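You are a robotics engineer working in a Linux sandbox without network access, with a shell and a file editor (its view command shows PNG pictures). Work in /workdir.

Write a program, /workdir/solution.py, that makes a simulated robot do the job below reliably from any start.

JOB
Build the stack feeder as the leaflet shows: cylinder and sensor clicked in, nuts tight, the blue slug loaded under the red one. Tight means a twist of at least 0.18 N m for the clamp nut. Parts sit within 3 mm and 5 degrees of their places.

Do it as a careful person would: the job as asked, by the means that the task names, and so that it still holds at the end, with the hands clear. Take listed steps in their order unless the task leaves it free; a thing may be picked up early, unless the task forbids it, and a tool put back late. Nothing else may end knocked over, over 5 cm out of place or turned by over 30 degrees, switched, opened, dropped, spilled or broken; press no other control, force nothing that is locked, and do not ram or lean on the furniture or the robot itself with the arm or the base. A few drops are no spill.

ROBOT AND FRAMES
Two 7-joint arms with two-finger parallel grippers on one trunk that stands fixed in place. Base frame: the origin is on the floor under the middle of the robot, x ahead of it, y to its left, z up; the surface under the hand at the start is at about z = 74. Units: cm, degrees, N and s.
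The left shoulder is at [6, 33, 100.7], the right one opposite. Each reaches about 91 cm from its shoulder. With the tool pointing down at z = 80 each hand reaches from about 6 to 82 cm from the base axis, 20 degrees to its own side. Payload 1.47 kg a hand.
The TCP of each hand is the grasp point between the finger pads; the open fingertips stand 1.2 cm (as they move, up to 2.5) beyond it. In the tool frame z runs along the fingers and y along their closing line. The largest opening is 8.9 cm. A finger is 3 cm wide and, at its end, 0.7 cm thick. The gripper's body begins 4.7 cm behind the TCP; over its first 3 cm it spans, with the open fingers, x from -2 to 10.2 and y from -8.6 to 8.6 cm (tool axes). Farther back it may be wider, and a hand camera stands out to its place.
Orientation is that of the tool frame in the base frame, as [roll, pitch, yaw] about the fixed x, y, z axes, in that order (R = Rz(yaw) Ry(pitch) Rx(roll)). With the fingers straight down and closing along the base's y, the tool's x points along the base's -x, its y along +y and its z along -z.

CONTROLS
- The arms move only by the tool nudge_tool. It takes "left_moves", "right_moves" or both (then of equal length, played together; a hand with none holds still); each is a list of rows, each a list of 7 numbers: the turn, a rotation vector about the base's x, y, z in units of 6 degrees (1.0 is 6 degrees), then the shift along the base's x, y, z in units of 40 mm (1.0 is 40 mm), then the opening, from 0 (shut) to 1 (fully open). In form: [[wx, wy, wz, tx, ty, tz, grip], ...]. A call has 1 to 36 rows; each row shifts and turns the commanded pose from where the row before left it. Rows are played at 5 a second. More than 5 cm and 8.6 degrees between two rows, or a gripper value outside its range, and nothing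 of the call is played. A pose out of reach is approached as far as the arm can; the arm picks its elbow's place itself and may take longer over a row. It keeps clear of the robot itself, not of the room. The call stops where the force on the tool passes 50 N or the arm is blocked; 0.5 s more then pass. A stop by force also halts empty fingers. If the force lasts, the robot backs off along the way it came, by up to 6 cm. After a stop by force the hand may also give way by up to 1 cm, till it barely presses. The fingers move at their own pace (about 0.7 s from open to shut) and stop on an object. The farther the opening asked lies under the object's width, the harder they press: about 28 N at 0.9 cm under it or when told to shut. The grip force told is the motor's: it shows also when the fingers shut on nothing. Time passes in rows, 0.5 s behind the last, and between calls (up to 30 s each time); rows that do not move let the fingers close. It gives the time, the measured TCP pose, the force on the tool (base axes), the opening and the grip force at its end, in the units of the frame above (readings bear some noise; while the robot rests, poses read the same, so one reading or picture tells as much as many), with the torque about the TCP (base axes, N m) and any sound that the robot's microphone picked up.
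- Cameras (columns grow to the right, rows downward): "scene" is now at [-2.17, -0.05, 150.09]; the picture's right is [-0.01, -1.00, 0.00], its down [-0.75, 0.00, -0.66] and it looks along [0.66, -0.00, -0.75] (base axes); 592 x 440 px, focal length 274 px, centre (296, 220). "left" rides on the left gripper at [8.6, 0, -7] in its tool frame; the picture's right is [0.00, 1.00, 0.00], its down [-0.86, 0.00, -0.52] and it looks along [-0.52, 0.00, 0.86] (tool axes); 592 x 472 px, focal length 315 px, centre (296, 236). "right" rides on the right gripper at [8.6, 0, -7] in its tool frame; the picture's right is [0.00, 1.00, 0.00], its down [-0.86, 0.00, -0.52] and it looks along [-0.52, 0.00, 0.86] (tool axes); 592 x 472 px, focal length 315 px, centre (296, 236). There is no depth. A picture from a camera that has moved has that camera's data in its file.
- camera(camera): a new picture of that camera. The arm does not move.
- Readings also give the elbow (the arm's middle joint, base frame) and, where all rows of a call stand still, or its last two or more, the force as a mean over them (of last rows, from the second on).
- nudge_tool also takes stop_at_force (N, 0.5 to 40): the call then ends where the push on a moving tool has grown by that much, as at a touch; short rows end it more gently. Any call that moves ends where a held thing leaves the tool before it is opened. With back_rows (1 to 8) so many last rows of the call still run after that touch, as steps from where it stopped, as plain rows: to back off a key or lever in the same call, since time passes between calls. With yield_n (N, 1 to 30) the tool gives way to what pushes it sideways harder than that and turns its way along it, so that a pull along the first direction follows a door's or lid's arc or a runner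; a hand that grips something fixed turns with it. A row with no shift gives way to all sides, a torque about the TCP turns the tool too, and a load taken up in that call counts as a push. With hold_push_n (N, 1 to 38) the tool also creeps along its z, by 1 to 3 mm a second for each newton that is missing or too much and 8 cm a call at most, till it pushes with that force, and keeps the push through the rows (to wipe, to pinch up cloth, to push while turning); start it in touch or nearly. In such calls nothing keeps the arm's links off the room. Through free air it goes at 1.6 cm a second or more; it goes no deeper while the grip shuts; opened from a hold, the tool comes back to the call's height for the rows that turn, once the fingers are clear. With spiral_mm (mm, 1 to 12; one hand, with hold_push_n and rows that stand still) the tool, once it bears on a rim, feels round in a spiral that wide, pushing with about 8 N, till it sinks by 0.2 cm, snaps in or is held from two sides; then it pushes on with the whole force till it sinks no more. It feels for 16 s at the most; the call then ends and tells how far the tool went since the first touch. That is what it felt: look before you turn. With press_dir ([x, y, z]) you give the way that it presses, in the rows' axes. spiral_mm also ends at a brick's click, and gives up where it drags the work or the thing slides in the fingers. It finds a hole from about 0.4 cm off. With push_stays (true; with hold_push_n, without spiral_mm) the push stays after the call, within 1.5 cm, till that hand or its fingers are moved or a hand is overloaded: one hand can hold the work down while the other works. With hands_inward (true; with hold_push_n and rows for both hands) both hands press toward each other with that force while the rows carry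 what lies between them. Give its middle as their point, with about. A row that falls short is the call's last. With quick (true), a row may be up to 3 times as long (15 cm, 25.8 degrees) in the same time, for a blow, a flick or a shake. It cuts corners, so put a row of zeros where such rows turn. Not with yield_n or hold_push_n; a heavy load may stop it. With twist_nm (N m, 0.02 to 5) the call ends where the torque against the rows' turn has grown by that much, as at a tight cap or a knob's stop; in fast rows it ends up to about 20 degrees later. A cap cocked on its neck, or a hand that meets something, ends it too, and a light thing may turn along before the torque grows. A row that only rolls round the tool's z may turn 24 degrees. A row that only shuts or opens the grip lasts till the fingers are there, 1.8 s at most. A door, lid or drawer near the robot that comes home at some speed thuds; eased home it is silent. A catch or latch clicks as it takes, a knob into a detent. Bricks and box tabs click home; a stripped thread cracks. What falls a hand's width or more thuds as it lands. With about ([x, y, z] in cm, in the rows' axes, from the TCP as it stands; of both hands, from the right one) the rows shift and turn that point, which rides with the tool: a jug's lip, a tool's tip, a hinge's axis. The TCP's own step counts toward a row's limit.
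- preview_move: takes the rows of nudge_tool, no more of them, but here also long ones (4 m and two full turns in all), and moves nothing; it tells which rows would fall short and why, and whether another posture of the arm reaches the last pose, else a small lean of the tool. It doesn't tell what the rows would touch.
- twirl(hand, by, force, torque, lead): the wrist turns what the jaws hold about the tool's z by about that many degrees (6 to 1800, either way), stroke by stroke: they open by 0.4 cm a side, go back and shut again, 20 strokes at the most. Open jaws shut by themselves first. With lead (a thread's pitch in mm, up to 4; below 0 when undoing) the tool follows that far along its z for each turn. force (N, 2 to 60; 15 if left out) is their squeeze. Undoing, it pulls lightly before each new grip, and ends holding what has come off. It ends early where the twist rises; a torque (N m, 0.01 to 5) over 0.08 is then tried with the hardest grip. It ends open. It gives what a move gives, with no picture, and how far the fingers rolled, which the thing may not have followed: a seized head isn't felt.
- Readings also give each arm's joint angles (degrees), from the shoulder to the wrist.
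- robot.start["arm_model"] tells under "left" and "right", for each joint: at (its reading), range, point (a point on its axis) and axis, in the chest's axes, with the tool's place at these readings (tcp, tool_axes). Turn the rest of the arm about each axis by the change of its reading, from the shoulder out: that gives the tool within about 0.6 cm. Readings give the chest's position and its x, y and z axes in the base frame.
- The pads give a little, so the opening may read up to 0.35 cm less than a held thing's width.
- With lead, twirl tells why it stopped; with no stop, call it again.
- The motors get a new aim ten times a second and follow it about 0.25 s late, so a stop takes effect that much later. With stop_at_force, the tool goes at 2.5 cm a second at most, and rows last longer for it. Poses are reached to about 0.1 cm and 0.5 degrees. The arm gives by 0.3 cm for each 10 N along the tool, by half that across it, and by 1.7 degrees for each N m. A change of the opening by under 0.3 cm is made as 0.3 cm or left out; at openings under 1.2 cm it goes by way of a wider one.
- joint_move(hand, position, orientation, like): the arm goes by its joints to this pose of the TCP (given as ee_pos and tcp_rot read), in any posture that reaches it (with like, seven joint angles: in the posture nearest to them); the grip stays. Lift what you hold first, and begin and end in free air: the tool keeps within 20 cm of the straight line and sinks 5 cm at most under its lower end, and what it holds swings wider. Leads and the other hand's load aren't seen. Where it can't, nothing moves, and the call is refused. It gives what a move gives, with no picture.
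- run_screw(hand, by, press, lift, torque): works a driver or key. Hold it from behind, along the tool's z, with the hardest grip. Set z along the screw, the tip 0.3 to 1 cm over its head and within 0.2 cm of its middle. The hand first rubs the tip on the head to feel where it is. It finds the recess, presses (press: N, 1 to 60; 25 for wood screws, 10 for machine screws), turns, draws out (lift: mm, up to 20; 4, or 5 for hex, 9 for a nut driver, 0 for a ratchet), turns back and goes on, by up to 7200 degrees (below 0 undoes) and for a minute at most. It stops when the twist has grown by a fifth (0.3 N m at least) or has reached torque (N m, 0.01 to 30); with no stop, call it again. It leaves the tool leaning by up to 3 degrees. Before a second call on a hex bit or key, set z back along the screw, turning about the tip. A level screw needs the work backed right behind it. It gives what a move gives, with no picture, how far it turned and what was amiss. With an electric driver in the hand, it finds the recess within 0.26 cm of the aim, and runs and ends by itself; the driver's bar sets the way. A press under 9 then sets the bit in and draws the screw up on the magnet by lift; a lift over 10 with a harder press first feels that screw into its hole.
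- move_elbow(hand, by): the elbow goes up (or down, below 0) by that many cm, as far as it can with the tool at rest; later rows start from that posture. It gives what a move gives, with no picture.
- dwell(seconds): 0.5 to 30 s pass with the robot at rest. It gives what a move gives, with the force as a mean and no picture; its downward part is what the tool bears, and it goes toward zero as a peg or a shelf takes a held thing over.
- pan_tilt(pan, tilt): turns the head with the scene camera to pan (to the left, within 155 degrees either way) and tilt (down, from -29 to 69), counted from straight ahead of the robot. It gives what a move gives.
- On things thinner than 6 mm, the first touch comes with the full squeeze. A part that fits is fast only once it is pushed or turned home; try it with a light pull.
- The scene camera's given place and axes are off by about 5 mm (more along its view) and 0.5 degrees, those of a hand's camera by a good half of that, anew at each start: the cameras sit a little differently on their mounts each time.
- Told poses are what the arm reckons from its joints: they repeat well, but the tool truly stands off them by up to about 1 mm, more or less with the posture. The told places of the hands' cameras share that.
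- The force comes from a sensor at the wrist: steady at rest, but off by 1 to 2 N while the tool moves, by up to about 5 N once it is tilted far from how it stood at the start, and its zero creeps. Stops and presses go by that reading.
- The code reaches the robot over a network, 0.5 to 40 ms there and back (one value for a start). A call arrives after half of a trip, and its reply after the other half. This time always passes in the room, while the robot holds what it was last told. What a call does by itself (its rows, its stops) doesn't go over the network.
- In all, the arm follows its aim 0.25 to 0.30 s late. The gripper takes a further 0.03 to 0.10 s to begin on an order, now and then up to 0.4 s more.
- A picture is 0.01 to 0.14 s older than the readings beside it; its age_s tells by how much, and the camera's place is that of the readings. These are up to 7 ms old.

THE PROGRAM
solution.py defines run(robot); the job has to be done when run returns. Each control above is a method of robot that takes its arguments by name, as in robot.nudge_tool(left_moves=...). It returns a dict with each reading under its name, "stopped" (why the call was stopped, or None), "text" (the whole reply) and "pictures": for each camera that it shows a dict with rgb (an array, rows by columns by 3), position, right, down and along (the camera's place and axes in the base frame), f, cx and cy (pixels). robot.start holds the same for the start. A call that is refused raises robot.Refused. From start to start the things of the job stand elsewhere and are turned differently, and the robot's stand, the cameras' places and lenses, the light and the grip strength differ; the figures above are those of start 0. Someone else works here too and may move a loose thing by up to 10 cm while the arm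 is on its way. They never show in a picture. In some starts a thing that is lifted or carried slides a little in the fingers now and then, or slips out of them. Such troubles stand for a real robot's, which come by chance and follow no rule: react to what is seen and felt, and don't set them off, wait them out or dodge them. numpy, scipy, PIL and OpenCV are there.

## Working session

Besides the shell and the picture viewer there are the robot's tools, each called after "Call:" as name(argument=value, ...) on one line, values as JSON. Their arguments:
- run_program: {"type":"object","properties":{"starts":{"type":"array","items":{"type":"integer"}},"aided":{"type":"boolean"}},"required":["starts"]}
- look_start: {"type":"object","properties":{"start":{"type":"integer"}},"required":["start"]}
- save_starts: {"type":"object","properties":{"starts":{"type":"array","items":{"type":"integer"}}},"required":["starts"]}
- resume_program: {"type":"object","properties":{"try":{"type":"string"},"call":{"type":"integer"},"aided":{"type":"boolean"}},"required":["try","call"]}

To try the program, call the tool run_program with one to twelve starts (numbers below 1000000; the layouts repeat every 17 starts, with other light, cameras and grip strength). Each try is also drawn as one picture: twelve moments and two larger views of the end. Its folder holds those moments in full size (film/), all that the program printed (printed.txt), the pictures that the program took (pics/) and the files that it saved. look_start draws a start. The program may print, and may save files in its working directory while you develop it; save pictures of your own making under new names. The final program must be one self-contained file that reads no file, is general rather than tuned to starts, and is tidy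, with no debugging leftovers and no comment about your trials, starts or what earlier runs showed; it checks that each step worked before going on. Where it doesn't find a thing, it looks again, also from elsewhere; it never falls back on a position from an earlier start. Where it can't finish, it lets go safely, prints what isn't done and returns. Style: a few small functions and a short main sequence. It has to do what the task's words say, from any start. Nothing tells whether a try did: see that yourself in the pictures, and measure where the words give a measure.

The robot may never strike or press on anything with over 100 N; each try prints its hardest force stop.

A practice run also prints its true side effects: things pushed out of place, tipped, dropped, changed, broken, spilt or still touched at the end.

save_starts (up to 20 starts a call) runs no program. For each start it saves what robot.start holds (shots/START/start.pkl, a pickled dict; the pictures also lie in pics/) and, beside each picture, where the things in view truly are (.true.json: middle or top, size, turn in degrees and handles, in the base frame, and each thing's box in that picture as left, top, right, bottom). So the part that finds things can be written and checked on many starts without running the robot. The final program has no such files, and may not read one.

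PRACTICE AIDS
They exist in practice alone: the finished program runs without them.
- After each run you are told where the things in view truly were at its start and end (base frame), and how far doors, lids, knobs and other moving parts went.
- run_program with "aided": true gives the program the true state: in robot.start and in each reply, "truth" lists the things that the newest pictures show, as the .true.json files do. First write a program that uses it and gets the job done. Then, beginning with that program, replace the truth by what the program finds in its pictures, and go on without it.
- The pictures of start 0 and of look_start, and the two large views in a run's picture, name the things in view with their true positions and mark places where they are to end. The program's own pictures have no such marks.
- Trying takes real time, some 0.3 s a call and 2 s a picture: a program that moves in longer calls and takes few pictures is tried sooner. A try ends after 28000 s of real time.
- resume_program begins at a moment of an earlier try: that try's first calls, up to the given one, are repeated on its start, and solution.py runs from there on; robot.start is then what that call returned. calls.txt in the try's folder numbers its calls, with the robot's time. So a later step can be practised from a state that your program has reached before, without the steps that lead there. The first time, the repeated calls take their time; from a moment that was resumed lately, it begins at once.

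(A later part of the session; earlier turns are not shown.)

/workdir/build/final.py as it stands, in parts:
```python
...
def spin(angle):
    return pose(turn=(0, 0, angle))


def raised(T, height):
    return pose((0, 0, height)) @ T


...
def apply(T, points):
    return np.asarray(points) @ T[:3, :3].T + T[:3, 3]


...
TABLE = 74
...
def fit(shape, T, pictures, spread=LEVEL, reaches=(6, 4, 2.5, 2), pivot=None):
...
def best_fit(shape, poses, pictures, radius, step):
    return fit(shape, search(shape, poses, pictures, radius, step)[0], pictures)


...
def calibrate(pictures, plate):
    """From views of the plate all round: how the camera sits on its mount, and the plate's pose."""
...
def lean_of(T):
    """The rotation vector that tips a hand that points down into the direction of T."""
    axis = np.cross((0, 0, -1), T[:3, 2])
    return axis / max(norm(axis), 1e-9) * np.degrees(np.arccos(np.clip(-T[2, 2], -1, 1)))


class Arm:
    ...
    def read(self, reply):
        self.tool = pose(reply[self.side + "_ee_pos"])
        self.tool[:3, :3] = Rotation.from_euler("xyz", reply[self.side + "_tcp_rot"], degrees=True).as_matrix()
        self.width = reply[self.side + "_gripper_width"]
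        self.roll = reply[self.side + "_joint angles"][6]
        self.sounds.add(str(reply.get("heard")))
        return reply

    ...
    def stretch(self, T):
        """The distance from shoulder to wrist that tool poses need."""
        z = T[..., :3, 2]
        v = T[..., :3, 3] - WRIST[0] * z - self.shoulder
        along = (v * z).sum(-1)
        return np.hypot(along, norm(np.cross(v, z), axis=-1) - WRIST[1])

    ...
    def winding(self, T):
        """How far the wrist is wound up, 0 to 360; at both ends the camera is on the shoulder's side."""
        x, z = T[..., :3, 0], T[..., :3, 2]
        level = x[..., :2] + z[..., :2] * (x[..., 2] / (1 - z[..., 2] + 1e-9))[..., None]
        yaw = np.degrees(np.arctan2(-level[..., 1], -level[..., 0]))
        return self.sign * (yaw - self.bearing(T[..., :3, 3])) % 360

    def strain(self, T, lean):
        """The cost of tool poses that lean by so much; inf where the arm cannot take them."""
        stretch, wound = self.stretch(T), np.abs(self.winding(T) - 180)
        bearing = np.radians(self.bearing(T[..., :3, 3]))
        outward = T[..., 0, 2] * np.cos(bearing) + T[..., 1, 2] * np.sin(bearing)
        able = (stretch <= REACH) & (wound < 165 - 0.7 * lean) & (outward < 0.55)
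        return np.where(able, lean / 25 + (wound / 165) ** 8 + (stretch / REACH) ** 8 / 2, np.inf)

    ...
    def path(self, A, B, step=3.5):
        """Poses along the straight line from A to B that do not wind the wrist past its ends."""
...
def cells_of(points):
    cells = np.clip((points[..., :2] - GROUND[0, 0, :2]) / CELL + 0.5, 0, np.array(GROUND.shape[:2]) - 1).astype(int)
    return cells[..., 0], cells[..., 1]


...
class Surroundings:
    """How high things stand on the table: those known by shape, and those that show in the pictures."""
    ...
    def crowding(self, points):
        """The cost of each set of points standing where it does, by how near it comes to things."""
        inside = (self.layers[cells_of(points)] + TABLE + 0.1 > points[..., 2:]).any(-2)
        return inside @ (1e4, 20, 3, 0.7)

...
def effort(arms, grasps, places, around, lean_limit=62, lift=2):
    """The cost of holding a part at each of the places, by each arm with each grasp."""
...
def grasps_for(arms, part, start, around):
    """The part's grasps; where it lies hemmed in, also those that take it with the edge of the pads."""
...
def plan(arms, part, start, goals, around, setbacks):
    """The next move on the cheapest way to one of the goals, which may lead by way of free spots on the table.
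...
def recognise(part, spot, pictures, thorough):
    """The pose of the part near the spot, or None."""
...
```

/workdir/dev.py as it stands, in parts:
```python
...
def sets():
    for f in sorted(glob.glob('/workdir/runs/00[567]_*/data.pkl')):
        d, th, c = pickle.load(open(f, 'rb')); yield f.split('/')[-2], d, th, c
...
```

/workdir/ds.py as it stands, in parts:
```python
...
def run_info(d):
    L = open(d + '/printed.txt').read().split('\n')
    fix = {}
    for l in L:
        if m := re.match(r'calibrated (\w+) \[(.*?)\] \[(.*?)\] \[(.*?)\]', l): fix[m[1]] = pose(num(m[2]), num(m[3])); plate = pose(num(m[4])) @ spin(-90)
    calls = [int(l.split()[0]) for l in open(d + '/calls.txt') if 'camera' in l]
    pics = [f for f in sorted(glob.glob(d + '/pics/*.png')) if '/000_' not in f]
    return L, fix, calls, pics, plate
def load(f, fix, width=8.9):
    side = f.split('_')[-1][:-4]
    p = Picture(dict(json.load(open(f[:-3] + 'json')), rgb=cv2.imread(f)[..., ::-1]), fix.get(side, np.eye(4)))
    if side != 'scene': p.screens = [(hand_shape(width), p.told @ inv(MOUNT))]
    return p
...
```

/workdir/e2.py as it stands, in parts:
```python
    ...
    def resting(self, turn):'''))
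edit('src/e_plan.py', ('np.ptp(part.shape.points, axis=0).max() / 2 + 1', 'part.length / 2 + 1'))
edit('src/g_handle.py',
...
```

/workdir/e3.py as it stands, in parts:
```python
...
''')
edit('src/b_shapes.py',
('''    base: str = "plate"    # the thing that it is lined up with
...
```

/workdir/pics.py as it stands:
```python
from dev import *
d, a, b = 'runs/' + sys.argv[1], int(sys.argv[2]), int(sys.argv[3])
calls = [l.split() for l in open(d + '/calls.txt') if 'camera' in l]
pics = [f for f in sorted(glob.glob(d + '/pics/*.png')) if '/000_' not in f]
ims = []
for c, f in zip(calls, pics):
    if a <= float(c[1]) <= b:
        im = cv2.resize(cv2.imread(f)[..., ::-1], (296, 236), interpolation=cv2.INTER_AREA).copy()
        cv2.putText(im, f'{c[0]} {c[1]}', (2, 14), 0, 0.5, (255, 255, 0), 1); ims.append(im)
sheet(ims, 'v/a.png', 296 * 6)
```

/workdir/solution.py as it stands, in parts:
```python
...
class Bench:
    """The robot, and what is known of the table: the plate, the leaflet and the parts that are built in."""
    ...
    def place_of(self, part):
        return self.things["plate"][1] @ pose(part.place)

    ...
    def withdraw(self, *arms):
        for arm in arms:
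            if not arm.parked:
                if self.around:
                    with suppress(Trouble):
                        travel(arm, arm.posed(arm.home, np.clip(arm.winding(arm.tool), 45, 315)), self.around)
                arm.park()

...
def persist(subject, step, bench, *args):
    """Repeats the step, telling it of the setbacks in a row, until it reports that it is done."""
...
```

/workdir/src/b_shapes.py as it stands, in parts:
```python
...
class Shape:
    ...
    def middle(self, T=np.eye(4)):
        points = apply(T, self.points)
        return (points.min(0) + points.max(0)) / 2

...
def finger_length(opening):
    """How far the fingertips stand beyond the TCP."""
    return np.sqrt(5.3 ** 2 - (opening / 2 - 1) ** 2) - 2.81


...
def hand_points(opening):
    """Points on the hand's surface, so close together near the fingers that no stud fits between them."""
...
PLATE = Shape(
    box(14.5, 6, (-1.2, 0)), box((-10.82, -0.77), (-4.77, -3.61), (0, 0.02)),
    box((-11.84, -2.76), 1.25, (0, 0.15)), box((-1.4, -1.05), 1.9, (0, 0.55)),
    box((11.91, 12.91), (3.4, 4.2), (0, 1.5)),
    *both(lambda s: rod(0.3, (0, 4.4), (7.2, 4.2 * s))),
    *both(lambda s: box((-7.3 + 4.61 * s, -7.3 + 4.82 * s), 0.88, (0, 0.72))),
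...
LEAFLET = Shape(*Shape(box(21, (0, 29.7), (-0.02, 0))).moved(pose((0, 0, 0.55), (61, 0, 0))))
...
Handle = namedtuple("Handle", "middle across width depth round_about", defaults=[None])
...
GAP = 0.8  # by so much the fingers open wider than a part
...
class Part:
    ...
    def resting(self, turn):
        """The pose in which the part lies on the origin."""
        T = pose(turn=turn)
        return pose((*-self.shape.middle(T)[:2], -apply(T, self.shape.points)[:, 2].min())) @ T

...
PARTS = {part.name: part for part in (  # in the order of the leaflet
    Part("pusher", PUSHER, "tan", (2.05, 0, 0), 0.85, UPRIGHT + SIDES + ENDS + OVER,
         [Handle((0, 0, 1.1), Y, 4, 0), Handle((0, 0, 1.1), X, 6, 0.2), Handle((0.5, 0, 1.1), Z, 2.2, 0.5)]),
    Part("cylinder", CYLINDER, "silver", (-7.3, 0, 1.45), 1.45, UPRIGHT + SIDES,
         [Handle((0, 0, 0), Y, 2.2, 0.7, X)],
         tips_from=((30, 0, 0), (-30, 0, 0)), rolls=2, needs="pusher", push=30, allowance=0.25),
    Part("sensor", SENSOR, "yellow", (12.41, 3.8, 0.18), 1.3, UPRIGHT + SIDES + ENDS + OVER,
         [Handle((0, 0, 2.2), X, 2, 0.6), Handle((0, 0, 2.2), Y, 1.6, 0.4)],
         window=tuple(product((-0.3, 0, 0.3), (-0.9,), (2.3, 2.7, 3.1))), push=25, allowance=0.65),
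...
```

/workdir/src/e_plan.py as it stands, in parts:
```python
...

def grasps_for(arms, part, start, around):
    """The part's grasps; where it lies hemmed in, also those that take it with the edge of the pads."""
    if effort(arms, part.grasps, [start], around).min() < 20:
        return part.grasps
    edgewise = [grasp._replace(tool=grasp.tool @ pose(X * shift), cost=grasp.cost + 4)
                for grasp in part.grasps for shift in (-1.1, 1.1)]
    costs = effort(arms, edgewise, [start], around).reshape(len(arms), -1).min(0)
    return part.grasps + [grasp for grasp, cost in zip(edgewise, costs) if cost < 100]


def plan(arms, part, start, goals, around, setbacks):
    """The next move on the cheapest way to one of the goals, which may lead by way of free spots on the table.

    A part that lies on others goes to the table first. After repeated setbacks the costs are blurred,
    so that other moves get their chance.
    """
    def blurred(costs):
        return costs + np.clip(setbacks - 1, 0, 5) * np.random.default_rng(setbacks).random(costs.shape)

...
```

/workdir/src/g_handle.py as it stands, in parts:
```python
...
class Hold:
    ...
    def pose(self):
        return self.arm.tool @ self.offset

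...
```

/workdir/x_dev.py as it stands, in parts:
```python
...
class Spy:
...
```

```bash
cd /workdir && awk 'NR>=270 && NR<=400' runs/053_start152/calls.txt | cut -c1-170; wc -l runs/053_start152/calls.txt
```

```text
270 571.6 s camera
271 582.1 s nudge_tool
272 583.2 s nudge_tool
273 584.3 s dwell
274 584.3 s camera
275 585.3 s nudge_tool
276 587.9 s nudge_tool
277 588.9 s nudge_tool
278 590.1 s nudge_tool
279 593.8 s nudge_tool
280 596.0 s nudge_tool
281 597.0 s dwell
282 597.0 s camera
283 598.6 s nudge_tool
284 601.9 s nudge_tool
285 602.9 s dwell
286 603.7 s nudge_tool
287 604.7 s nudge_tool
288 606.3 s nudge_tool
289 609.9 s nudge_tool
290 611.6 s joint_move
291 611.6 s camera
292 616.2 s nudge_tool
293 617.3 s dwell
294 617.3 s camera
295 625.1 s nudge_tool
296 625.9 s nudge_tool
297 626.9 s dwell
298 627.0 s camera
299 633.5 s nudge_tool
300 638.7 s joint_move
301 644.5 s nudge_tool
302 645.3 s nudge_tool
303 646.3 s dwell
304 646.3 s camera
305 647.3 s nudge_tool
306 649.9 s nudge_tool
307 650.9 s nudge_tool
308 652.1 s nudge_tool
309 655.5 s nudge_tool
310 656.7 s nudge_tool
311 658.3 s nudge_tool
312 662.1 s nudge_tool
313 663.2 s nudge_tool
314 664.3 s dwell
315 664.3 s camera
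316 672.2 s nudge_tool
317 673.1 s nudge_tool
318 674.2 s dwell
319 674.2 s camera
320 679.5 s nudge_tool
321 681.3 s joint_move
322 681.3 s camera
323 687.3 s nudge_tool
324 688.3 s dwell
325 688.4 s camera
326 696.2 s nudge_tool
327 698.0 s nudge_tool
328 699.0 s dwell
329 699.0 s camera
330 710.4 s nudge_tool
331 715.9 s joint_move
332 721.9 s nudge_tool
333 722.9 s dwell
334 723.0 s camera
335 731.8 s nudge_tool
336 732.6 s nudge_tool
337 733.6 s dwell
338 733.6 s camera
339 742.1 s nudge_tool
340 748.4 s joint_move
341 748.4 s camera
342 753.9 s nudge_tool
343 754.9 s dwell
344 754.9 s camera
345 762.7 s nudge_tool
346 763.8 s nudge_tool
347 764.6 s nudge_tool
348 765.6 s dwell
349 765.7 s camera
350 779.3 s nudge_tool
351 784.8 s joint_move
352 790.1 s nudge_tool
353 791.1 s dwell
354 791.1 s camera
355 799.0 s nudge_tool
356 799.8 s nudge_tool
357 800.9 s dwell
358 800.9 s camera
359 808.7 s nudge_tool
360 814.1 s joint_move
361 820.0 s nudge_tool
362 821.0 s dwell
363 821.0 s camera
364 829.6 s nudge_tool
365 830.6 s nudge_tool
366 831.6 s dwell
367 831.7 s camera
368 836.8 s nudge_tool
369 842.2 s joint_move
370 842.2 s camera
371 847.5 s nudge_tool
372 848.5 s dwell
373 848.5 s camera
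374 856.4 s nudge_tool
375 857.2 s nudge_tool
376 858.2 s dwell
377 858.3 s camera
378 871.1 s nudge_tool
379 876.6 s joint_move
380 882.6 s nudge_tool
381 883.6 s dwell
382 883.6 s camera
383 892.2 s nudge_tool
384 893.0 s nudge_tool
385 894.1 s dwell
386 894.1 s camera
387 902.8 s nudge_tool
388 908.3 s joint_move
389 908.3 s camera
390 914.5 s nudge_tool
391 915.3 s nudge_tool
392 916.4 s dwell
393 916.4 s camera
394 924.2 s nudge_tool
395 925.3 s nudge_tool
396 926.4 s dwell
397 926.4 s camera
398 941.8 s nudge_tool
399 947.3 s joint_move
400 953.3 s nudge_tool
659 runs/053_start152/calls.txt
```

Call:
save_starts(starts=[152])

```text
shots/152: start.pkl, pics/000_scene.true.json, pics/000_right.true.json, pics/000_left.true.json
```

```bash
cd /workdir && cat dev.py; python pics.py 053_start152 680 760
```

```text
import glob, pickle, time, json, sys
import numpy as np
np.set_printoptions(precision=2, suppress=True, linewidth=200)
for _f in sorted(glob.glob('/workdir/src/*.py')): exec(compile(open(_f).read(), _f, 'exec'))
debug = lambda *a: None
def sets():
    for f in sorted(glob.glob('/workdir/runs/00[567]_*/data.pkl')):
        d, th, c = pickle.load(open(f, 'rb')); yield f.split('/')[-2], d, th, c
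def sheet(ims, out, W=1800):
    rows = []; row = []
    for im in ims:
        if sum(i.shape[1] for i in row) + im.shape[1] > W and row: rows.append(row); row = []
        row.append(im)
    rows.append(row); S = np.zeros((sum(max(i.shape[0] for i in r) for r in rows), W, 3), 'u1'); y = 0
    for r in rows:
        x = 0
        for i in r: S[y:y + i.shape[0], x:x + i.shape[1]] = i[:, :W - x]; x += i.shape[1]
        y += max(i.shape[0] for i in r)
    cv2.imwrite(out, S[..., ::-1])
```

View /workdir/v/a.png

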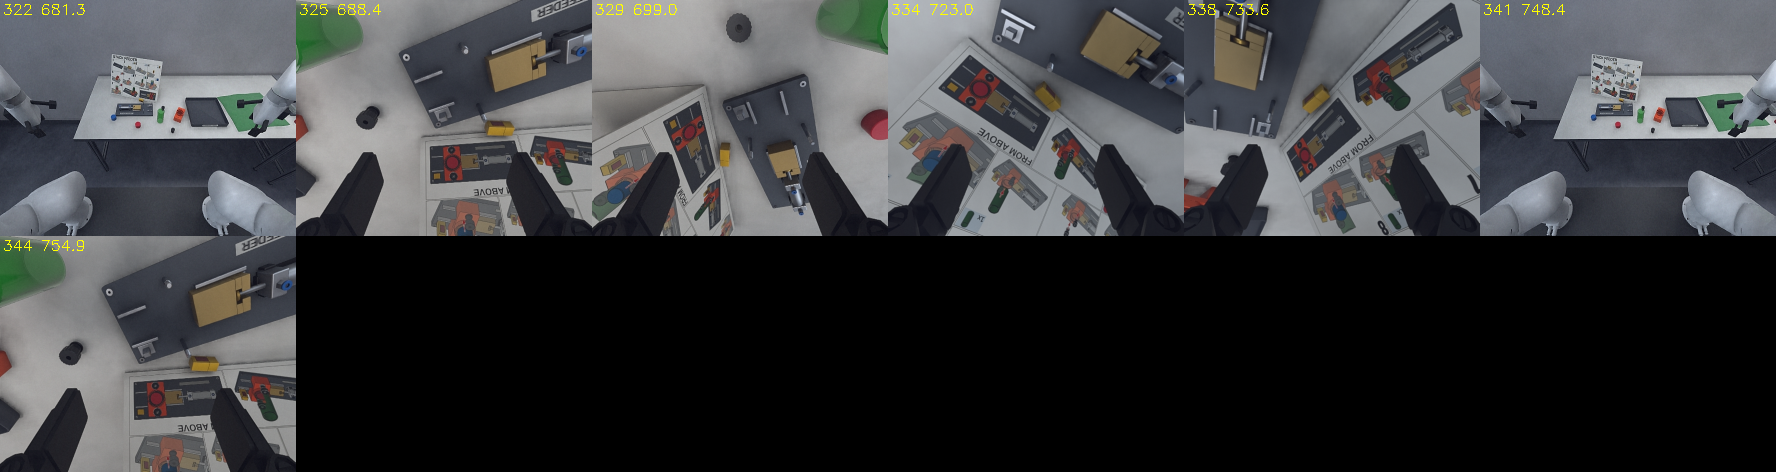

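```bash
cd /workdir && python -c "
import json
t=json.load(open('shots/152/pics/000_scene.true.json'))
t=t if isinstance(t,list) else t.get('things',t)
for x in t: print({k:v for k,v in x.items() if k in ('name','centre','yaw','tilt','size')})
"; ls runs/053_start152/pics | wc -l; grep camera runs/053_start152/calls.txt | cat -n | sed -n '1,14p;60,85p'
```

```text
{'name': 'feed pusher', 'centre': [54.3, 15.7, 75.1], 'size': [6.0, 4.0, 2.2], 'yaw': -86.0, 'tilt': 0}
{'name': 'tube bridge', 'centre': [63.2, -24.3, 76.3], 'size': [5.6, 10.8, 4.7], 'yaw': -117.0, 'tilt': 0}
{'name': 'stack tube', 'centre': [59.2, -9.5, 79.0], 'size': [4.8, 4.8, 10.0], 'yaw': 178.0, 'tilt': 0}
{'name': 'test slug', 'centre': [61.3, 25.4, 75.2], 'size': [4.0, 4.0, 2.5], 'yaw': 0.0, 'tilt': 0}
{'name': 'test slug', 'centre': [55.0, 7.0, 75.2], 'size': [4.0, 4.0, 2.5], 'yaw': 46.0, 'tilt': 0}
{'name': 'feed cylinder', 'centre': [61.4, 43.3, 75.3], 'size': [12.2, 2.6, 3.6], 'yaw': -25.0, 'tilt': 90}
{'name': 'light sensor', 'centre': [68.2, 30.0, 74.8], 'size': [2.0, 1.6, 4.0], 'yaw': 77.0, 'tilt': 90}
{'name': 'clamp nut', 'centre': [69.7, -12.3, 75.5], 'size': [2.6, 2.6, 3.0], 'yaw': 55.0, 'tilt': 0}
{'name': 'clamp nut', 'centre': [49.8, -17.5, 75.5], 'size': [2.6, 2.6, 3.0], 'yaw': 127.0, 'tilt': 0}
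{'name': 'leaflet', 'centre': [91.7, 10.0, 87.3], 'size': [42.0, 19.3, 26.5], 'yaw': -106.0, 'tilt': 0}
306
     1	4 6.1 s camera
     2	7 13.1 s camera
     3	10 17.5 s camera
     4	13 22.0 s camera
     5	16 26.5 s camera
     6	21 40.2 s camera
     7	24 44.8 s camera
     8	27 49.3 s camera
     9	30 53.8 s camera
    10	32 61.3 s camera
    11	33 61.6 s camera
    12	36 67.1 s camera
    13	40 76.8 s camera
    14	43 86.8 s camera
    60	270 571.6 s camera
    61	274 584.3 s camera
    62	282 597.0 s camera
    63	291 611.6 s camera
    64	294 617.3 s camera
    65	298 627.0 s camera
    66	304 646.3 s camera
    67	315 664.3 s camera
    68	319 674.2 s camera
    69	322 681.3 s camera
    70	325 688.4 s camera
    71	329 699.0 s camera
    72	334 723.0 s camera
    73	338 733.6 s camera
    74	341 748.4 s camera
    75	344 754.9 s camera
    76	349 765.7 s camera
    77	354 791.1 s camera
    78	358 800.9 s camera
    79	363 821.0 s camera
    80	367 831.7 s camera
    81	370 842.2 s camera
    82	373 848.5 s camera
    83	377 858.3 s camera
    84	382 883.6 s camera
    85	386 894.1 s camera
```

```bash
cd /workdir && cat > t_152.py <<'EOF'
from ds import *
d = 'runs/053_start152'
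pics = [f for f in sorted(glob.glob(d + '/pics/*.png')) if '/000_' not in f]
class R: start = pickle.load(open('shots/152/start.pkl', 'rb'))
arms = [Arm(R, s, set()) for s in ('left', 'right')]
if not os.path.exists('/tmp/s152.pkl'):
    scene = load(pics[0], {})
    facing = [spin(angle) for angle in range(-124, -55, 2)]
    plate = best_fit(PLATE, [pose((65, 0, TABLE + 1.2)) @ T for T in facing], [scene], 22, 0.6).pose
    fix = {}
    for side, fs in (('left', pics[1:5]), ('right', pics[5:9])):
        ps = [load(f, {}) for f in fs]
        fix[side], found = calibrate(ps, best_fit(PLATE, [plate], ps, 3, 0.2).pose); plate = found.pose
    views = [load(f, fix) for f in pics[1:9]]
    plate = fit(PLATE, plate, views).pose
    scene.pose = pose(plate[:3, 3] - best_fit(PLATE, [plate], [scene], 4, 0.3).pose[:3, 3]) @ scene.pose
    fix['scene'] = inv(scene.told) @ scene.pose
    leaflet = best_fit(LEAFLET, [pose((80, 0, TABLE)) @ T for T in facing], [scene], 25, 0.6).pose
    leaflet = best_fit(LEAFLET, [leaflet], [scene, *views], 3, 0.2).pose
    pickle.dump((fix, plate, leaflet), open('/tmp/s152.pkl', 'wb'))
fix, plate, leaflet = pickle.load(open('/tmp/s152.pkl', 'rb'))
print(plate[:3, 3], leaflet[:3, 3], np.degrees(np.arctan2(leaflet[1, 0], leaflet[0, 0])))
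part = PARTS['sensor']
known = [(PLATE, plate), (LEAFLET, leaflet)] + [(PARTS[n].shape, plate @ pose(PARTS[n].place)) for n in ('pusher', 'cylinder')]
scene, *ps = [load(pics[k], fix) for k in (68, 71, 72)]
T = recognise(part, np.array((79.1, 5.1, 74)), ps, True)
print(T, apply(T, part.shape.middle()))
around = Surroundings(known, [scene, *ps], [(part.shape, T)])
import dataclasses
for extra in ([], [Handle((0, 0, 2), Z, 4, 0.5)]):
    p = dataclasses.replace(part, handles=part.handles[:2] + extra)
    t0 = time.time()
    g = grasps_for(arms, p, T, around)
    c = effort(arms, g, [T], around)[0]
    print(len(p.grasps), len(g), np.sort(c)[:8])
    try:
        m = plan(arms, p, T, [plate @ pose(p.place)], around, 1)
        a, b = T @ m.grasp.tool, m.target @ m.grasp.tool
        print(m.arm.side, m.grasp.width, a[:3, 3], lean_of(a), m.arm.winding(a), m.target[:3, 3], lean_of(b), m.final, time.time() - t0)
    except Trouble as e: print(e)
EOF
python t_152.py
```

```text
[69.4  10.23 75.2 ] [82.64 13.52 74.  ] -106.29014427781526
recognised sensor [79.1  5.1 74. ] [79.78  7.04 75.01] [ 87.  56. -87.] 0.76 [0.73 0.72]
[[ 0.    0.91 -0.41 79.78]
 [-0.   -0.41 -0.91  7.04]
 [-1.    0.   -0.   75.01]
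 [ 0.    0.    0.    1.  ]] [78.95  5.24 75.01]
96 96 [inf inf inf inf inf inf inf inf]
no hand can get at it
136 136 [10025.83      inf      inf      inf      inf      inf      inf      inf]
no hand can get at it
```

```bash
cd /workdir && cat >> t_152.py <<'EOF'
p = dataclasses.replace(part, handles=[Handle((0, 0, 2), Z, 4, 0.5)])
for g in p.grasps:
    for sh in (0, -0.6, 0.6, -1.1, 1.1):
        a = T @ g.tool @ pose(X * sh)
        lean = norm(lean_of(a))
        if lean < 62 and a[0, 2] > 0:
            pts = apply(a, hand_points(4 + GAP))
            ins = (around.layers[cells_of(pts)] + TABLE + 0.1 > pts[:, 2:])
            print('lean %2.0f sh %4.1f' % (lean, sh), a[:3, 3], 'cost %.1f' % g.cost, [('%.1f %.0f' % (arm.stretch(raised(a, 2)), arm.winding(a))) for arm in arms], ins.sum(0), pts[ins[:, 0]][:2].ravel())
EOF
python t_152.py | tail -n +12
```

```text
lean  0 sh -0.6 [78.41  5.46 76.9 ] cost 0.0 ['69.9 176', '74.4 232'] [ 60  64  74 114] [80.81  7.01 74.6  81.11  7.67 74.6 ]
lean  0 sh  0.6 [79.5   4.97 76.9 ] cost 0.0 ['71.1 176', '75.2 232'] [ 91  98 121 188] [80.96  6.94 74.6  81.26  7.6  74.6 ]
lean  0 sh -1.1 [77.95  5.67 76.9 ] cost 0.0 ['69.4 176', '74.1 233'] [ 51  56  66 111] [75.25  3.47 74.6  85.78  3.77 83.5 ]
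lean  0 sh  1.1 [79.95  4.76 76.9 ] cost 0.0 ['71.6 177', '75.5 231'] [110 124 147 228] [81.42  6.73 74.6  81.42  6.73 75.54]
lean  0 sh  0.0 [78.95  5.22 76.9 ] cost 0.0 ['70.5 356', '74.8 52'] [ 5 10 21 71] [81.35  6.76 74.6  81.35  6.76 75.54]
lean  0 sh -0.6 [79.5   4.97 76.9 ] cost 0.0 ['71.1 356', '75.2 52'] [ 17  25  47 127] [79.92  2.14 74.6  79.92  2.14 75.54]
lean  0 sh  0.6 [78.41  5.46 76.9 ] cost 0.0 ['69.9 356', '74.4 52'] [ 2  2  8 41] [80.81  7.01 74.6  81.11  7.67 74.6 ]
lean  0 sh -1.1 [79.95  4.76 76.9 ] cost 0.0 ['71.6 357', '75.5 51'] [ 36  49  79 173] [80.37  1.94 74.6  80.37  1.94 75.54]
lean  0 sh  1.1 [77.95  5.67 76.9 ] cost 0.0 ['69.4 356', '74.1 53'] [ 1  3  5 37] [75.25  3.47 74.6 ]
lean  7 sh  0.0 [78.74  5.31 76.89] cost 0.0 ['67.3 176', '72.9 232'] [ 42  50  64 112] [81.39  6.75 74.79 81.69  7.4  74.79]
lean  7 sh -0.6 [78.2   5.56 76.82] cost 0.0 ['66.7 176', '72.5 232'] [ 32  37  52 102] [81.14  7.65 74.72 86.17  3.59 84.46]
lean  7 sh  0.6 [79.28  5.07 76.96] cost 0.0 ['67.9 176', '73.2 232'] [ 59  66  84 138] [81.    6.92 74.74 81.29  7.58 74.74]
lean  7 sh -1.1 [77.75  5.76 76.76] cost 0.0 ['66.2 176', '72.2 233'] [27 33 47 98] [75.31  3.44 74.28 75.21  3.49 75.21]
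lean  7 sh  1.1 [79.74  4.86 77.02] cost 0.0 ['68.4 177', '73.5 232'] [ 72  80 105 171] [81.45  6.72 74.8  81.75  7.38 74.8 ]
lean  7 sh  0.0 [78.74  5.31 76.89] cost 0.0 ['67.3 356', '72.9 52'] [ 3  7 13 46] [79.41  2.37 74.79 81.39  6.75 74.79]
lean  7 sh -0.6 [79.28  5.07 76.96] cost 0.0 ['67.9 356', '73.2 52'] [10 14 25 68] [79.95  2.13 74.87 79.65  1.47 74.87]
lean  7 sh  0.6 [78.2   5.56 76.82] cost 0.0 ['66.7 356', '72.5 52'] [ 1  2  9 44] [81.14  7.65 74.72]
lean  7 sh -1.1 [79.74  4.86 77.02] cost 0.0 ['68.4 357', '73.5 52'] [18 22 39 96] [80.4   1.92 74.93 80.3   1.97 75.86]
lean  7 sh  1.1 [77.75  5.76 76.76] cost 0.0 ['66.2 356', '72.2 53'] [ 2  5 10 48] [75.31  3.44 74.28 75.21  3.49 75.21]
lean 15 sh  0.0 [78.49  5.43 76.91] cost 0.2 ['63.8 176', '70.8 232'] [11 16 26 74] [81.38  6.75 75.09 81.68  7.4  75.09]
lean 15 sh -0.6 [77.96  5.67 76.76] cost 0.2 ['63.3 176', '70.5 233'] [ 5  7 24 78] [81.15  7.64 74.94 86.7   3.35 85.98]
lean 15 sh  0.6 [79.02  5.19 77.07] cost 0.2 ['64.4 176', '71.1 232'] [22 26 43 90] [81.    6.92 74.98 81.3   7.58 74.98]
lean 15 sh -1.1 [77.52  5.87 76.63] cost 0.2 ['62.8 176', '70.2 233'] [ 8 12 26 73] [77.69  8.42 74.01 77.99  9.08 74.01]
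lean 15 sh  1.1 [79.46  4.99 77.2 ] cost 0.2 ['64.9 176', '71.4 232'] [ 30  40  54 108] [81.44  6.72 75.11 81.74  7.38 75.11]
lean 15 sh  0.0 [78.49  5.43 76.91] cost 0.2 ['63.8 356', '70.8 52'] [ 2  5  9 43] [81.38  6.75 75.09 81.68  7.4  75.09]
lean 15 sh -0.6 [79.02  5.19 77.07] cost 0.2 ['64.4 356', '71.1 52'] [ 8  9 19 50] [79.93  2.14 75.25 79.63  1.48 75.25]
lean 15 sh  0.6 [77.96  5.67 76.76] cost 0.2 ['63.3 356', '70.5 53'] [ 1  2 13 53] [81.15  7.64 74.94]
lean 15 sh -1.1 [79.46  4.99 77.2 ] cost 0.2 ['64.9 356', '71.4 52'] [11 17 24 62] [80.37  1.94 75.38 80.15  2.04 76.28]
lean 15 sh  1.1 [77.52  5.87 76.63] cost 0.2 ['62.8 356', '70.2 53'] [ 7  9 20 56] [75.71  4.05 74.01 75.41  3.4  74.01]
```

```bash
cd /workdir && sed -i '/^p = dataclasses.replace(part, handles=\[Handle/,$d' t_152.py && cat >> t_152.py <<'EOF'
p = dataclasses.replace(part, handles=[Handle((0, 0, 2), Z, 4, 0.5)])
res = []
for g in p.grasps:
    a0 = T @ g.tool
    if norm(lean_of(a0)) > 1: continue
    for pitch in (-33, -30, -26, -22, -18, -15, 15, 18, 22, 26, 30, 33):
        for sh in (0, -0.4, 0.4, -0.8, 0.8, -1.1, 1.1):
            for depth in (0.5, 0.2, 0, -0.2, -0.4):
                for tw in (0, -8, 8):
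                    mid = T @ pose((0, 0, 2)); M = a0.copy(); M[:3, 3] = mid[:3, 3]
                    a = M @ spin(tw) @ pose(turn=Y * pitch) @ pose((sh, 0, depth - finger_length(4)))
                    lean = norm(lean_of(a))
                    c = min(arm.strain(raised(a, 2), lean) for arm in arms)
                    if np.isfinite(c):
                        pts = apply(a, hand_points(4 + GAP))
                        cr = around.crowding(pts)
                        if cr < 1e3: res.append((float(c + cr), pitch, sh, depth, tw))
print(len(res))
for r in sorted(res, key=lambda r: (r[4] != 0, r[0]))[:40]: print(r)
EOF
python t_152.py | tail -n +11
```

```text
83
(4.7744360360327445, 18, -0.4, -0.4, 0)
(4.777281158302739, 18, -0.4, -0.2, 0)
(24.696602259826268, 15, -0.8, -0.4, 0)
(24.69912270226341, 15, -0.8, -0.2, 0)
(24.757446703126313, 18, -0.8, -0.4, 0)
(24.78017325996607, 18, -0.4, 0, 0)
(24.792181399070284, 18, 0, -0.4, 0)
(24.795132595189287, 18, 0, -0.2, 0)
(24.881913289361187, 22, 0, -0.4, 0)
(24.88503536868653, 22, 0, -0.2, 0)
(24.896840810628724, 22, 0.4, -0.4, 0)
(24.999224577702915, 26, 0.4, -0.4, 0)
(25.095793245266027, 30, -0.4, -0.4, 0)
(25.098845603404932, 30, -0.4, -0.2, 0)
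(25.124656098001463, 30, 0.8, -0.4, 0)
(25.132465733496375, 30, 1.1, -0.4, 0)
(25.216594832613843, 33, 0.8, -0.4, 0)
(25.22319866011722, 33, 1.1, -0.4, 0)
(1.7749062153168988, 18, -0.4, -0.4, -8)
(4.697069516218475, 15, -0.8, -0.4, -8)
(4.699588481696009, 15, -0.8, -0.2, -8)
(4.7579204735662115, 18, -0.8, -0.4, -8)
(4.760661750078676, 18, -0.8, -0.2, -8)
(4.766281347246201, 18, -0.8, 0.2, -8)
(4.777750096852211, 18, -0.4, -0.2, -8)
(4.780640949406564, 18, -0.4, 0, -8)
(4.783579383299738, 18, -0.4, 0.2, -8)
(4.792646915318834, 18, 0, -0.4, -8)
(4.795596657359265, 18, 0, -0.2, -8)
(4.868085795605851, 22, -0.4, -0.4, -8)
(4.871095915791281, 22, -0.4, -0.2, -8)
(4.87415523809271, 22, -0.4, 0, -8)
(4.877264489543657, 22, -0.4, 0.2, -8)
(4.882377758236773, 22, 0, -0.4, -8)
(4.885499053727534, 22, 0, -0.2, -8)
(4.888671070899704, 22, 0, 0, -8)
(4.897303593486997, 22, 0.4, -0.4, -8)
(4.987680091474003, 26, 0, -0.4, -8)
(4.990856437810818, 26, 0, -0.2, -8)
(4.99408624220747, 26, 0, 0, -8)
```

```bash
cd /workdir && cp -r src build/src_v4 && cat ed.py && python - <<'EOF'
import re
f='src/e_plan.py'; s=open(f).read()
a=s.index('def grasps_for'); b=s.index('def plan(')
print(s[a:b])
new='''def grasps_for(arms, part, start, around):
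    """The part's grasps; where it lies hemmed in, also some that take it with the edges or tips of the pads."""
    if effort(arms, part.grasps, [start], around).min() < 20:
        return part.grasps
    changes = [(pose((shift, 0, -back), Y * pitch), 4 + 8 * back + abs(pitch) / 4)
               for shift, back, pitch in product((-1.1, -0.5, 0.5, 1.1), (0, 0.6), (0, -4, 4))]
    scant = [grasp._replace(tool=grasp.tool @ T, cost=grasp.cost + cost)
             for grasp in part.grasps for T, cost in changes]
    costs = effort(arms, scant, [start], around).reshape(len(arms), -1).min(0)
    return part.grasps + [scant[k] for k in costs.argsort()[:40] if costs[k] < 100]


'''
open(f,'w').write(s[:a]+new+s[b:])
f='src/b_shapes.py'; s=open(f).read()
old='[Handle((0, 0, 2.2), X, 2, 0.6), Handle((0, 0, 2.2), Y, 1.6, 0.4)],'
assert old in s
open(f,'w').write(s.replace(old,'[Handle((0, 0, 2.2), X, 2, 0.6), Handle((0, 0, 2.2), Y, 1.6, 0.4), Handle((0, 0, 2), Z, 4, 0.5)],'))
EOF
sed -i '/^p = dataclasses.replace(part, handles=\[Handle/,$d' t_152.py; python t_152.py | tail -4
```

```text
def edit(p, *pairs):
    s = open(p).read()
    for a, b in pairs:
        assert s.count(a) == 1, (p, a, s.count(a))
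        s = s.replace(a, b)
    open(p, 'w').write(s)
def between(p, a, b, new):
    s = open(p).read(); i = s.index(a); j = s.index(b, i) if b else len(s)
    open(p, 'w').write(s[:i] + new + s[j:])
def grasps_for(arms, part, start, around):
    """The part's grasps; where it lies hemmed in, also those that take it with the edge of the pads."""
    if effort(arms, part.grasps, [start], around).min() < 20:
        return part.grasps
    edgewise = [grasp._replace(tool=grasp.tool @ pose(X * shift), cost=grasp.cost + 4)
                for grasp in part.grasps for shift in (-1.1, 1.1)]
    costs = effort(arms, edgewise, [start], around).reshape(len(arms), -1).min(0)
    return part.grasps + [grasp for grasp, cost in zip(edgewise, costs) if cost < 100]



96 96 [inf inf inf inf inf inf inf inf]
no hand can get at it
136 137 [   30.78 10025.83      inf      inf      inf      inf      inf      inf]
left 4 [77.91  5.69 77.36] [ -7.84 -17.31  -0.  ] 176.41310649319038 [49.52 25.48 75.01] [ -0. -19.  -0.] False 0.8535873889923096
```

```bash
cd /workdir && python - <<'EOF'
import pickle, numpy as np
fix, plate, leaflet = pickle.load(open('/tmp/s152.pkl', 'rb'))
L = lambda T: 'np.array(%r)' % T.tolist()
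open('x_152.py', 'w').write(f'''
def run(robot):
    robot = Spy(robot)
    robot.start = dict(robot.start, arm_model={{s: {{'point': [[6, 33 * k, 0]]}} for s, k in (('left', 1), ('right', -1))}})
    bench = Bench(robot)
    bench.arms[0].camera_fix, bench.arms[1].camera_fix, bench.scene_fix = {L(fix['left'])}, {L(fix['right'])}, {L(fix['scene'])}
    for arm in bench.arms: arm.parked = norm(arm.tool[:3, 3] - arm.home) < 1
    bench.things = {{'plate': (PLATE, {L(plate)}), 'leaflet': (LEAFLET, {L(leaflet)})}}
    for n in ('pusher', 'cylinder'): bench.things[n] = PARTS[n].shape, bench.place_of(PARTS[n]); bench.done.add(n)
    bench.let_go_at['sensor'].append(np.array((76., 1., 80.)))
    bench.steps_left = 9
    try:
        persist('sensor', build_in, bench, PARTS['sensor']); print('SENSOR IN')
    except Exception: print(traceback.format_exc())
    bench.withdraw(*bench.arms)
''')
EOF
cat src/*.py x_dev.py x_152.py > solution.py; python -c "import solution"
```

```text
(no output)
```

Call:
resume_program(try="053_start152", call=321)

```text
start 152: the program ran to its end; ended at 940 s after 119 calls; force stops 0; side effects: none; picture: runs/055_start152/film.png
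truly, at the start (base frame, cm): feed pusher middle [54.3, 15.7, 75.1], turned -86.0 degrees; tube bridge middle [63.2, -24.3, 76.3], turned -117.0 degrees; stack tube middle [59.2, -9.5, 79.0], turned 178.0 degrees; test slug middle [61.3, 25.4, 75.2], turned 0.0 degrees; test slug middle [55.0, 7.0, 75.2], turned 46.0 degrees; feed cylinder middle [61.4, 43.3, 75.3], turned -25.0 degrees; light sensor middle [68.2, 30.0, 74.8], turned 77.0 degrees; clamp nut middle [69.7, -12.3, 75.5], turned 55.0 degrees; clamp nut middle [49.8, -17.5, 75.5], turned 127.0 degrees; leaflet middle [91.7, 10.0, 87.3], turned -106.0 degrees
truly, at the end (base frame, cm): feed pusher middle [69.5, 8.2, 76.3], turned -90.0 degrees; tube bridge middle [63.2, -24.3, 76.3], turned -117.0 degrees; stack tube middle [59.2, -9.5, 79.0], turned 178.0 degrees; test slug middle [61.3, 25.4, 75.2], turned 0.0 degrees; test slug middle [54.6, 6.8, 75.2], turned 46.0 degrees; feed cylinder middle [69.5, 15.9, 77.2], turned -90.0 degrees; light sensor middle [73.3, -2.2, 77.4], turned -90.0 degrees; clamp nut middle [69.7, -12.3, 75.5], turned 55.0 degrees; clamp nut middle [49.8, -17.5, 75.5], turned 127.0 degrees; camera tray middle [66.5, -44.5, 75.7], turned -90.0 degrees
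    0.    0.09] 0.89 miss [ 0.01 -0.07 -2.48] [-0.2  0.4  0.1]
    [95 t=875.6 nudge_tool {'stop_at_force': 8}] right joints allow a turn about the tool's z of: [140.0, -220.0]
  in hand [ 0.01 -0.02  0.01] [-0.   0.1 -0. ] 0.86 
  base [0.08 0.01 0.01] [ 0.   -0.    0.12] 0.9 miss [ 0.03  0.04 -1.74] [ 0.3 -0.   0.1]
    [98 t=880.2 nudge_tool {'stop_at_force': 4}] right joints allow a turn about the tool's z of: [140.0, -220.0] | stopped in row 13 (right hand): the force on the tool changed by as much as was asked; the commanded pose now lies on the row's line, as far along as the tool got
    [100 t=882.0 nudge_tool ] right joints allow a turn about the tool's z of: [140.0, -220.0]
  lowered [0.05 0.   0.44]
    [101 t=899.4 nudge_tool {'hold_push_n': 25, 'spiral_mm': 2}] right joints allow a turn about the tool's z of: [150.0, -220.0] | the right tool went since the first touch: [-0.01, 0.01, -0.01]
  pressed [0.08 0.04 0.2 ]
    [102 t=900.8 nudge_tool ] right joints allow a turn about the tool's z of: [150.0, -210.0]
    [103 t=902.6 nudge_tool ] right joints allow a turn about the tool's z of: [150.0, -220.0]
    [104 t=903.6 nudge_tool ] right joints allow a turn about the tool's z of: [150.0, -220.0]
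    [105 t=905.3 nudge_tool ] right joints allow a turn about the tool's z of: [170.0, -190.0]
    [106 t=906.5 nudge_tool {'stop_at_force': 8}] right joints allow a turn about the tool's z of: [170.0, -190.0]
    [107 t=908.4 nudge_tool {'stop_at_force': 4}] right joints allow a turn about the tool's z of: [170.0, -190.0] | stopped in row 7 (right hand): the force on the tool changed by as much as was asked; the commanded pose now lies on the row's line, as far along as the tool got
    [108 t=910.5 nudge_tool {'hold_push_n': 34}] right joints allow a turn about the tool's z of: [170.0, -190.0] | heard: snap
    [109 t=912.7 nudge_tool ] right joints allow a turn about the tool's z of: [170.0, -190.0]
    [110 t=917.9 nudge_tool ] right joints allow a turn about the tool's z of: [300.0, -50.0]
    [113 t=926.7 nudge_tool ] right joints allow a turn about the tool's z of: [50.0, -310.0]
    [114 t=927.5 nudge_tool ] right joints allow a turn about the tool's z of: [40.0, -320.0]
    [115 t=928.4 nudge_tool {'stop_at_force': 8}] right joints allow a turn about the tool's z of: [40.0, -320.0]
  sits [0.   0.05 0.03] [ 0.6 -0.3  1.4] 0.77 [0.57 0.82]
SENSOR IN
    [118 t=934.6 nudge_tool ] right joints allow a turn about the tool's z of: [120.0, -360.0]
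```

```bash
cd /workdir && cp build/final_v4.py solution.py && grep -v "joints allow a turn about the tool's z of: \[[-0-9., ]*\]$" runs/055_start152/printed.txt | cut -c1-220 | head -50; ls runs/055_start152 | head -40
```

```text
recognised sensor [76.  1. 80.] [77.56  2.12 75.01] [-87. -56. -87.] 0.55 [0.34 0.45]
recognised sensor [78.39  3.92 75.01] [79.78  7.03 75.01] [ 87.  56. -87.] 0.74 [0.72 0.7 ]
recognised sensor [78.95  5.24 75.01] [79.78  7.02 75.01] [ 87.  56. -87.] 0.73 [0.72 0.72]
plan sensor left False 4 pick lean [ -8. -17.  -0.] 176.0 place lean [ -0. -19.  -0.] 193.0 [49.3 25.2 75. ] [ 69.  69. -69.]
  before grasp [-0.06  0.    0.  ] [-0. -0.  0.] 0.82 
  gripped 3.99 [ 0.07 -0.03  0.06] [ 0.3 -0.1 -0.4]
  in hand [ 0.02 -0.03  0.08] [ 0.  -0.3  0. ] 0.74 SLID [-0.15 -0.04  0.31] [-0.  -0.2  0. ] 0.86 
    [37 t=758.9 nudge_tool {'stop_at_force': 2.5}] left joints allow a turn about the tool's z of: [240.0, -210.0] | stopped in row 14 (left hand): the force on the tool changed by as much as was asked; the commanded pos
  set down [ 0.04 -0.   -0.08]
recognised sensor [49.3  23.25 74.92] [49.43 25.23 75.01] [ 69.  69. -69.] 0.73 [0.74 0.8 ]
plan sensor left False 1.6 pick lean [30. -0.  0.] 104.0 place lean [-52.  30.   0.] 82.0 [49.8 12.7 74. ] [  -0.   -0. -120.]
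  before grasp [-0.02 -0.05  0.  ] [ 0.   0.  -0.7] 0.72 
  gripped 1.61 [0.08 0.04 0.08] [-0.1  0.  -0. ]
  in hand [-0.08  0.09 -0.11] [ 0.  -0.1  0. ] 0.79 
    [66 t=816.1 nudge_tool {'stop_at_force': 2.5}] left joints allow a turn about the tool's z of: [90.0, -320.0] | stopped in row 14 (left hand): the force on the tool changed by as much as was asked; the commanded pose
  set down [-0.   -0.02 -0.04]
recognised sensor [49.74 12.73 75.98] [49.66 12.63 74.04] [  -0.    0. -122.] 0.78 [0.43 0.47]
plan sensor right True 2 pick lean [-4. -6. -0.] 258.0 place lean [-0. -7. -0.] 205.0 [73.2 -2.2 75.4] [  0.   0. -90.]
  before grasp [ 0.11 -0.04  0.  ] [ 0.  -0.   0.3] 0.8 
  gripped 1.99 [ 0.09 -0.01 -0.01] [-0.4  0.   0. ]
  in hand [ 0.08 -0.04  0.08] [-0.   0.1 -0. ] 0.79 
  base [ 0.06  0.01 -0.  ] [-0.    0.    0.09] 0.89 miss [ 0.01 -0.07 -2.48] [-0.2  0.4  0.1]
  in hand [ 0.01 -0.02  0.01] [-0.   0.1 -0. ] 0.86 
  base [0.08 0.01 0.01] [ 0.   -0.    0.12] 0.9 miss [ 0.03  0.04 -1.74] [ 0.3 -0.   0.1]
    [98 t=880.2 nudge_tool {'stop_at_force': 4}] right joints allow a turn about the tool's z of: [140.0, -220.0] | stopped in row 13 (right hand): the force on the tool changed by as much as was asked; the commanded pos
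  lowered [0.05 0.   0.44]
    [101 t=899.4 nudge_tool {'hold_push_n': 25, 'spiral_mm': 2}] right joints allow a turn about the tool's z of: [150.0, -220.0] | the right tool went since the first touch: [-0.01, 0.01, -0.01]
  pressed [0.08 0.04 0.2 ]
    [107 t=908.4 nudge_tool {'stop_at_force': 4}] right joints allow a turn about the tool's z of: [170.0, -190.0] | stopped in row 7 (right hand): the force on the tool changed by as much as was asked; the commanded pos
    [108 t=910.5 nudge_tool {'hold_push_n': 34}] right joints allow a turn about the tool's z of: [170.0, -190.0] | heard: snap
  sits [0.   0.05 0.03] [ 0.6 -0.3  1.4] 0.77 [0.57 0.82]
SENSOR IN
calls.txt
dbg_009r.jpg
dbg_016r.jpg
dbg_023r.jpg
dbg_027.jpg
dbg_035.jpg
dbg_052r.jpg
dbg_056.jpg
dbg_064.jpg
dbg_080r.jpg
dbg_086.jpg
dbg_094.jpg
dbg_094b.jpg
dbg_097.jpg
dbg_097b.jpg
dbg_117c.jpg
film
film.png
hold_035.pkl
hold_064.pkl
hold_094.pkl
hold_097.pkl
pics
printed.txt
solution.py
```

View /workdir/runs/055_start152/film.png

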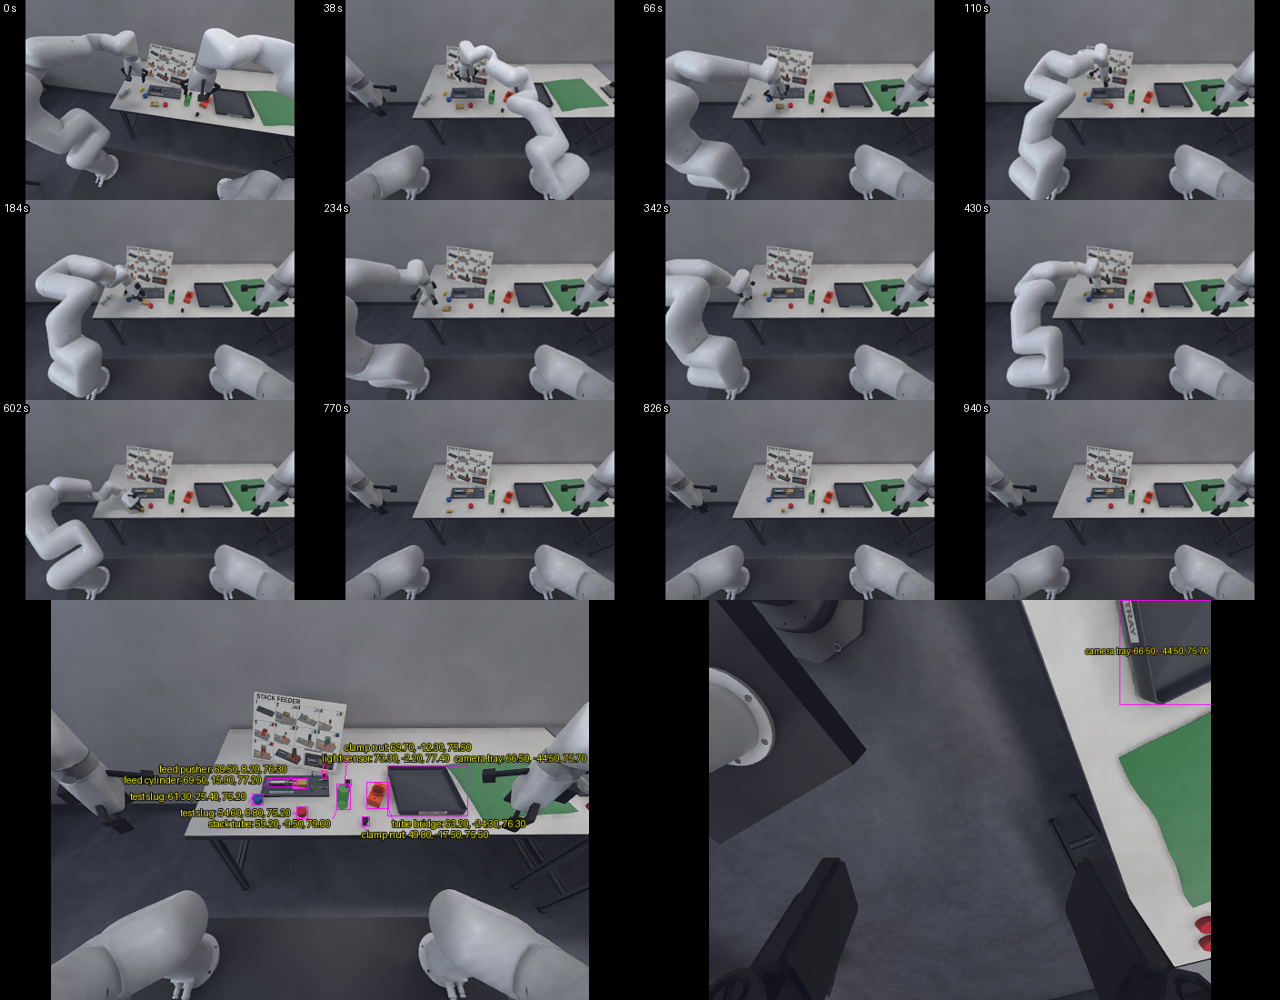

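```bash
cd /workdir && cat > t_cmp.py <<'EOF'
import glob, pickle, time, sys
import numpy as np
from dev import sets
def loadsrc(d):
    g = {'__name__': 'dev'}
    for f in sorted(glob.glob(d + '/*.py')): exec(compile(open(f).read(), f, 'exec'), g)
    return g
V = [loadsrc('build/src_v4'), loadsrc('src')]
cal = pickle.load(open('cal.pkl', 'rb'))
class R: start = pickle.load(open('shots/0/start.pkl', 'rb'))
TN = {'pusher': 'feed pusher', 'cylinder': 'feed cylinder', 'sensor': 'light sensor', 'bridge': 'tube bridge', 'near nut': 'clamp nut', 'far nut': 'clamp nut', 'tube': 'stack tube', 'blue slug': 'test slug', 'red slug': 'test slug'}
def chain(g, name, d, th):
    pose, spin, TABLE = g['pose'], g['spin'], 74
    arms = [g['Arm'](R, s, set()) for s in ('left', 'right')]
    t = [t for t in th if t['name'] == 'leaflet'][0]
    leaflet = pose((*t['centre'][:2], TABLE)) @ spin(t['yaw']) @ pose((0, -9.65, 0))
    plate = cal[name, 'left'][1]; sc = g['Picture'](d['scene'])
    sc.pose = pose(plate[:3, 3] - g['best_fit'](g['PLATE'], [plate], [sc], 4, .3).pose[:3, 3]) @ sc.pose
    known = [(g['PLATE'], plate), (g['LEAFLET'], leaflet)]
    out = {}
    for part in g['PARTS'].values():
        t = [t for t in th if t['name'] == TN[part.name]][-1 if part.name in ('far nut', 'red slug') else 0]
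        T = pose((*t['centre'][:2], TABLE)) @ spin(t['yaw']) @ part.resting((90, 0, 0) if t['tilt'] > 45 else (0, 0, 0))
        steps = []; t0 = time.time()
        for k in range(4):
            around = g['Surroundings'](known, [sc], [(part.shape, T)])
            try: m = g['plan'](arms, part, T, [plate @ pose(part.place)], around, 0)
            except g['Trouble'] as e: steps.append('TROUBLE'); break
            a = T @ m.grasp.tool
            steps.append('%s w%.1f c%.1f lean %.0f wind %.0f to %s' % (m.arm.side, m.grasp.width, m.grasp.cost, np.linalg.norm(g['lean_of'](a)), m.arm.winding(a), m.target[:2, 3].round()))
            if m.final: break
            T = m.target
            if 10 < np.degrees(np.arccos(min(1, T[2, 2]))) < 45: T = pose((*part.shape.middle(T)[:2], TABLE)) @ spin(np.degrees(np.arctan2(T[1, 0], T[0, 0]))) @ part.resting((0, 0, 0))
        out[part.name] = steps, time.time() - t0
        if 'slug' not in part.name: known.append((part.shape, plate @ pose(part.place)))
    return out
n = 0
for name, d, th, c in sets():
    a, b = (chain(g, name, d, th) for g in V); n += 1
    for p in a:
        if a[p][0] != b[p][0] or b[p][1] > a[p][1] + 2: print(name, p, '\n   v4', a[p], '\n   v5', b[p])
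print(n, 'sets')
EOF
timeout 550 python t_cmp.py
```

```text
15 sets
```

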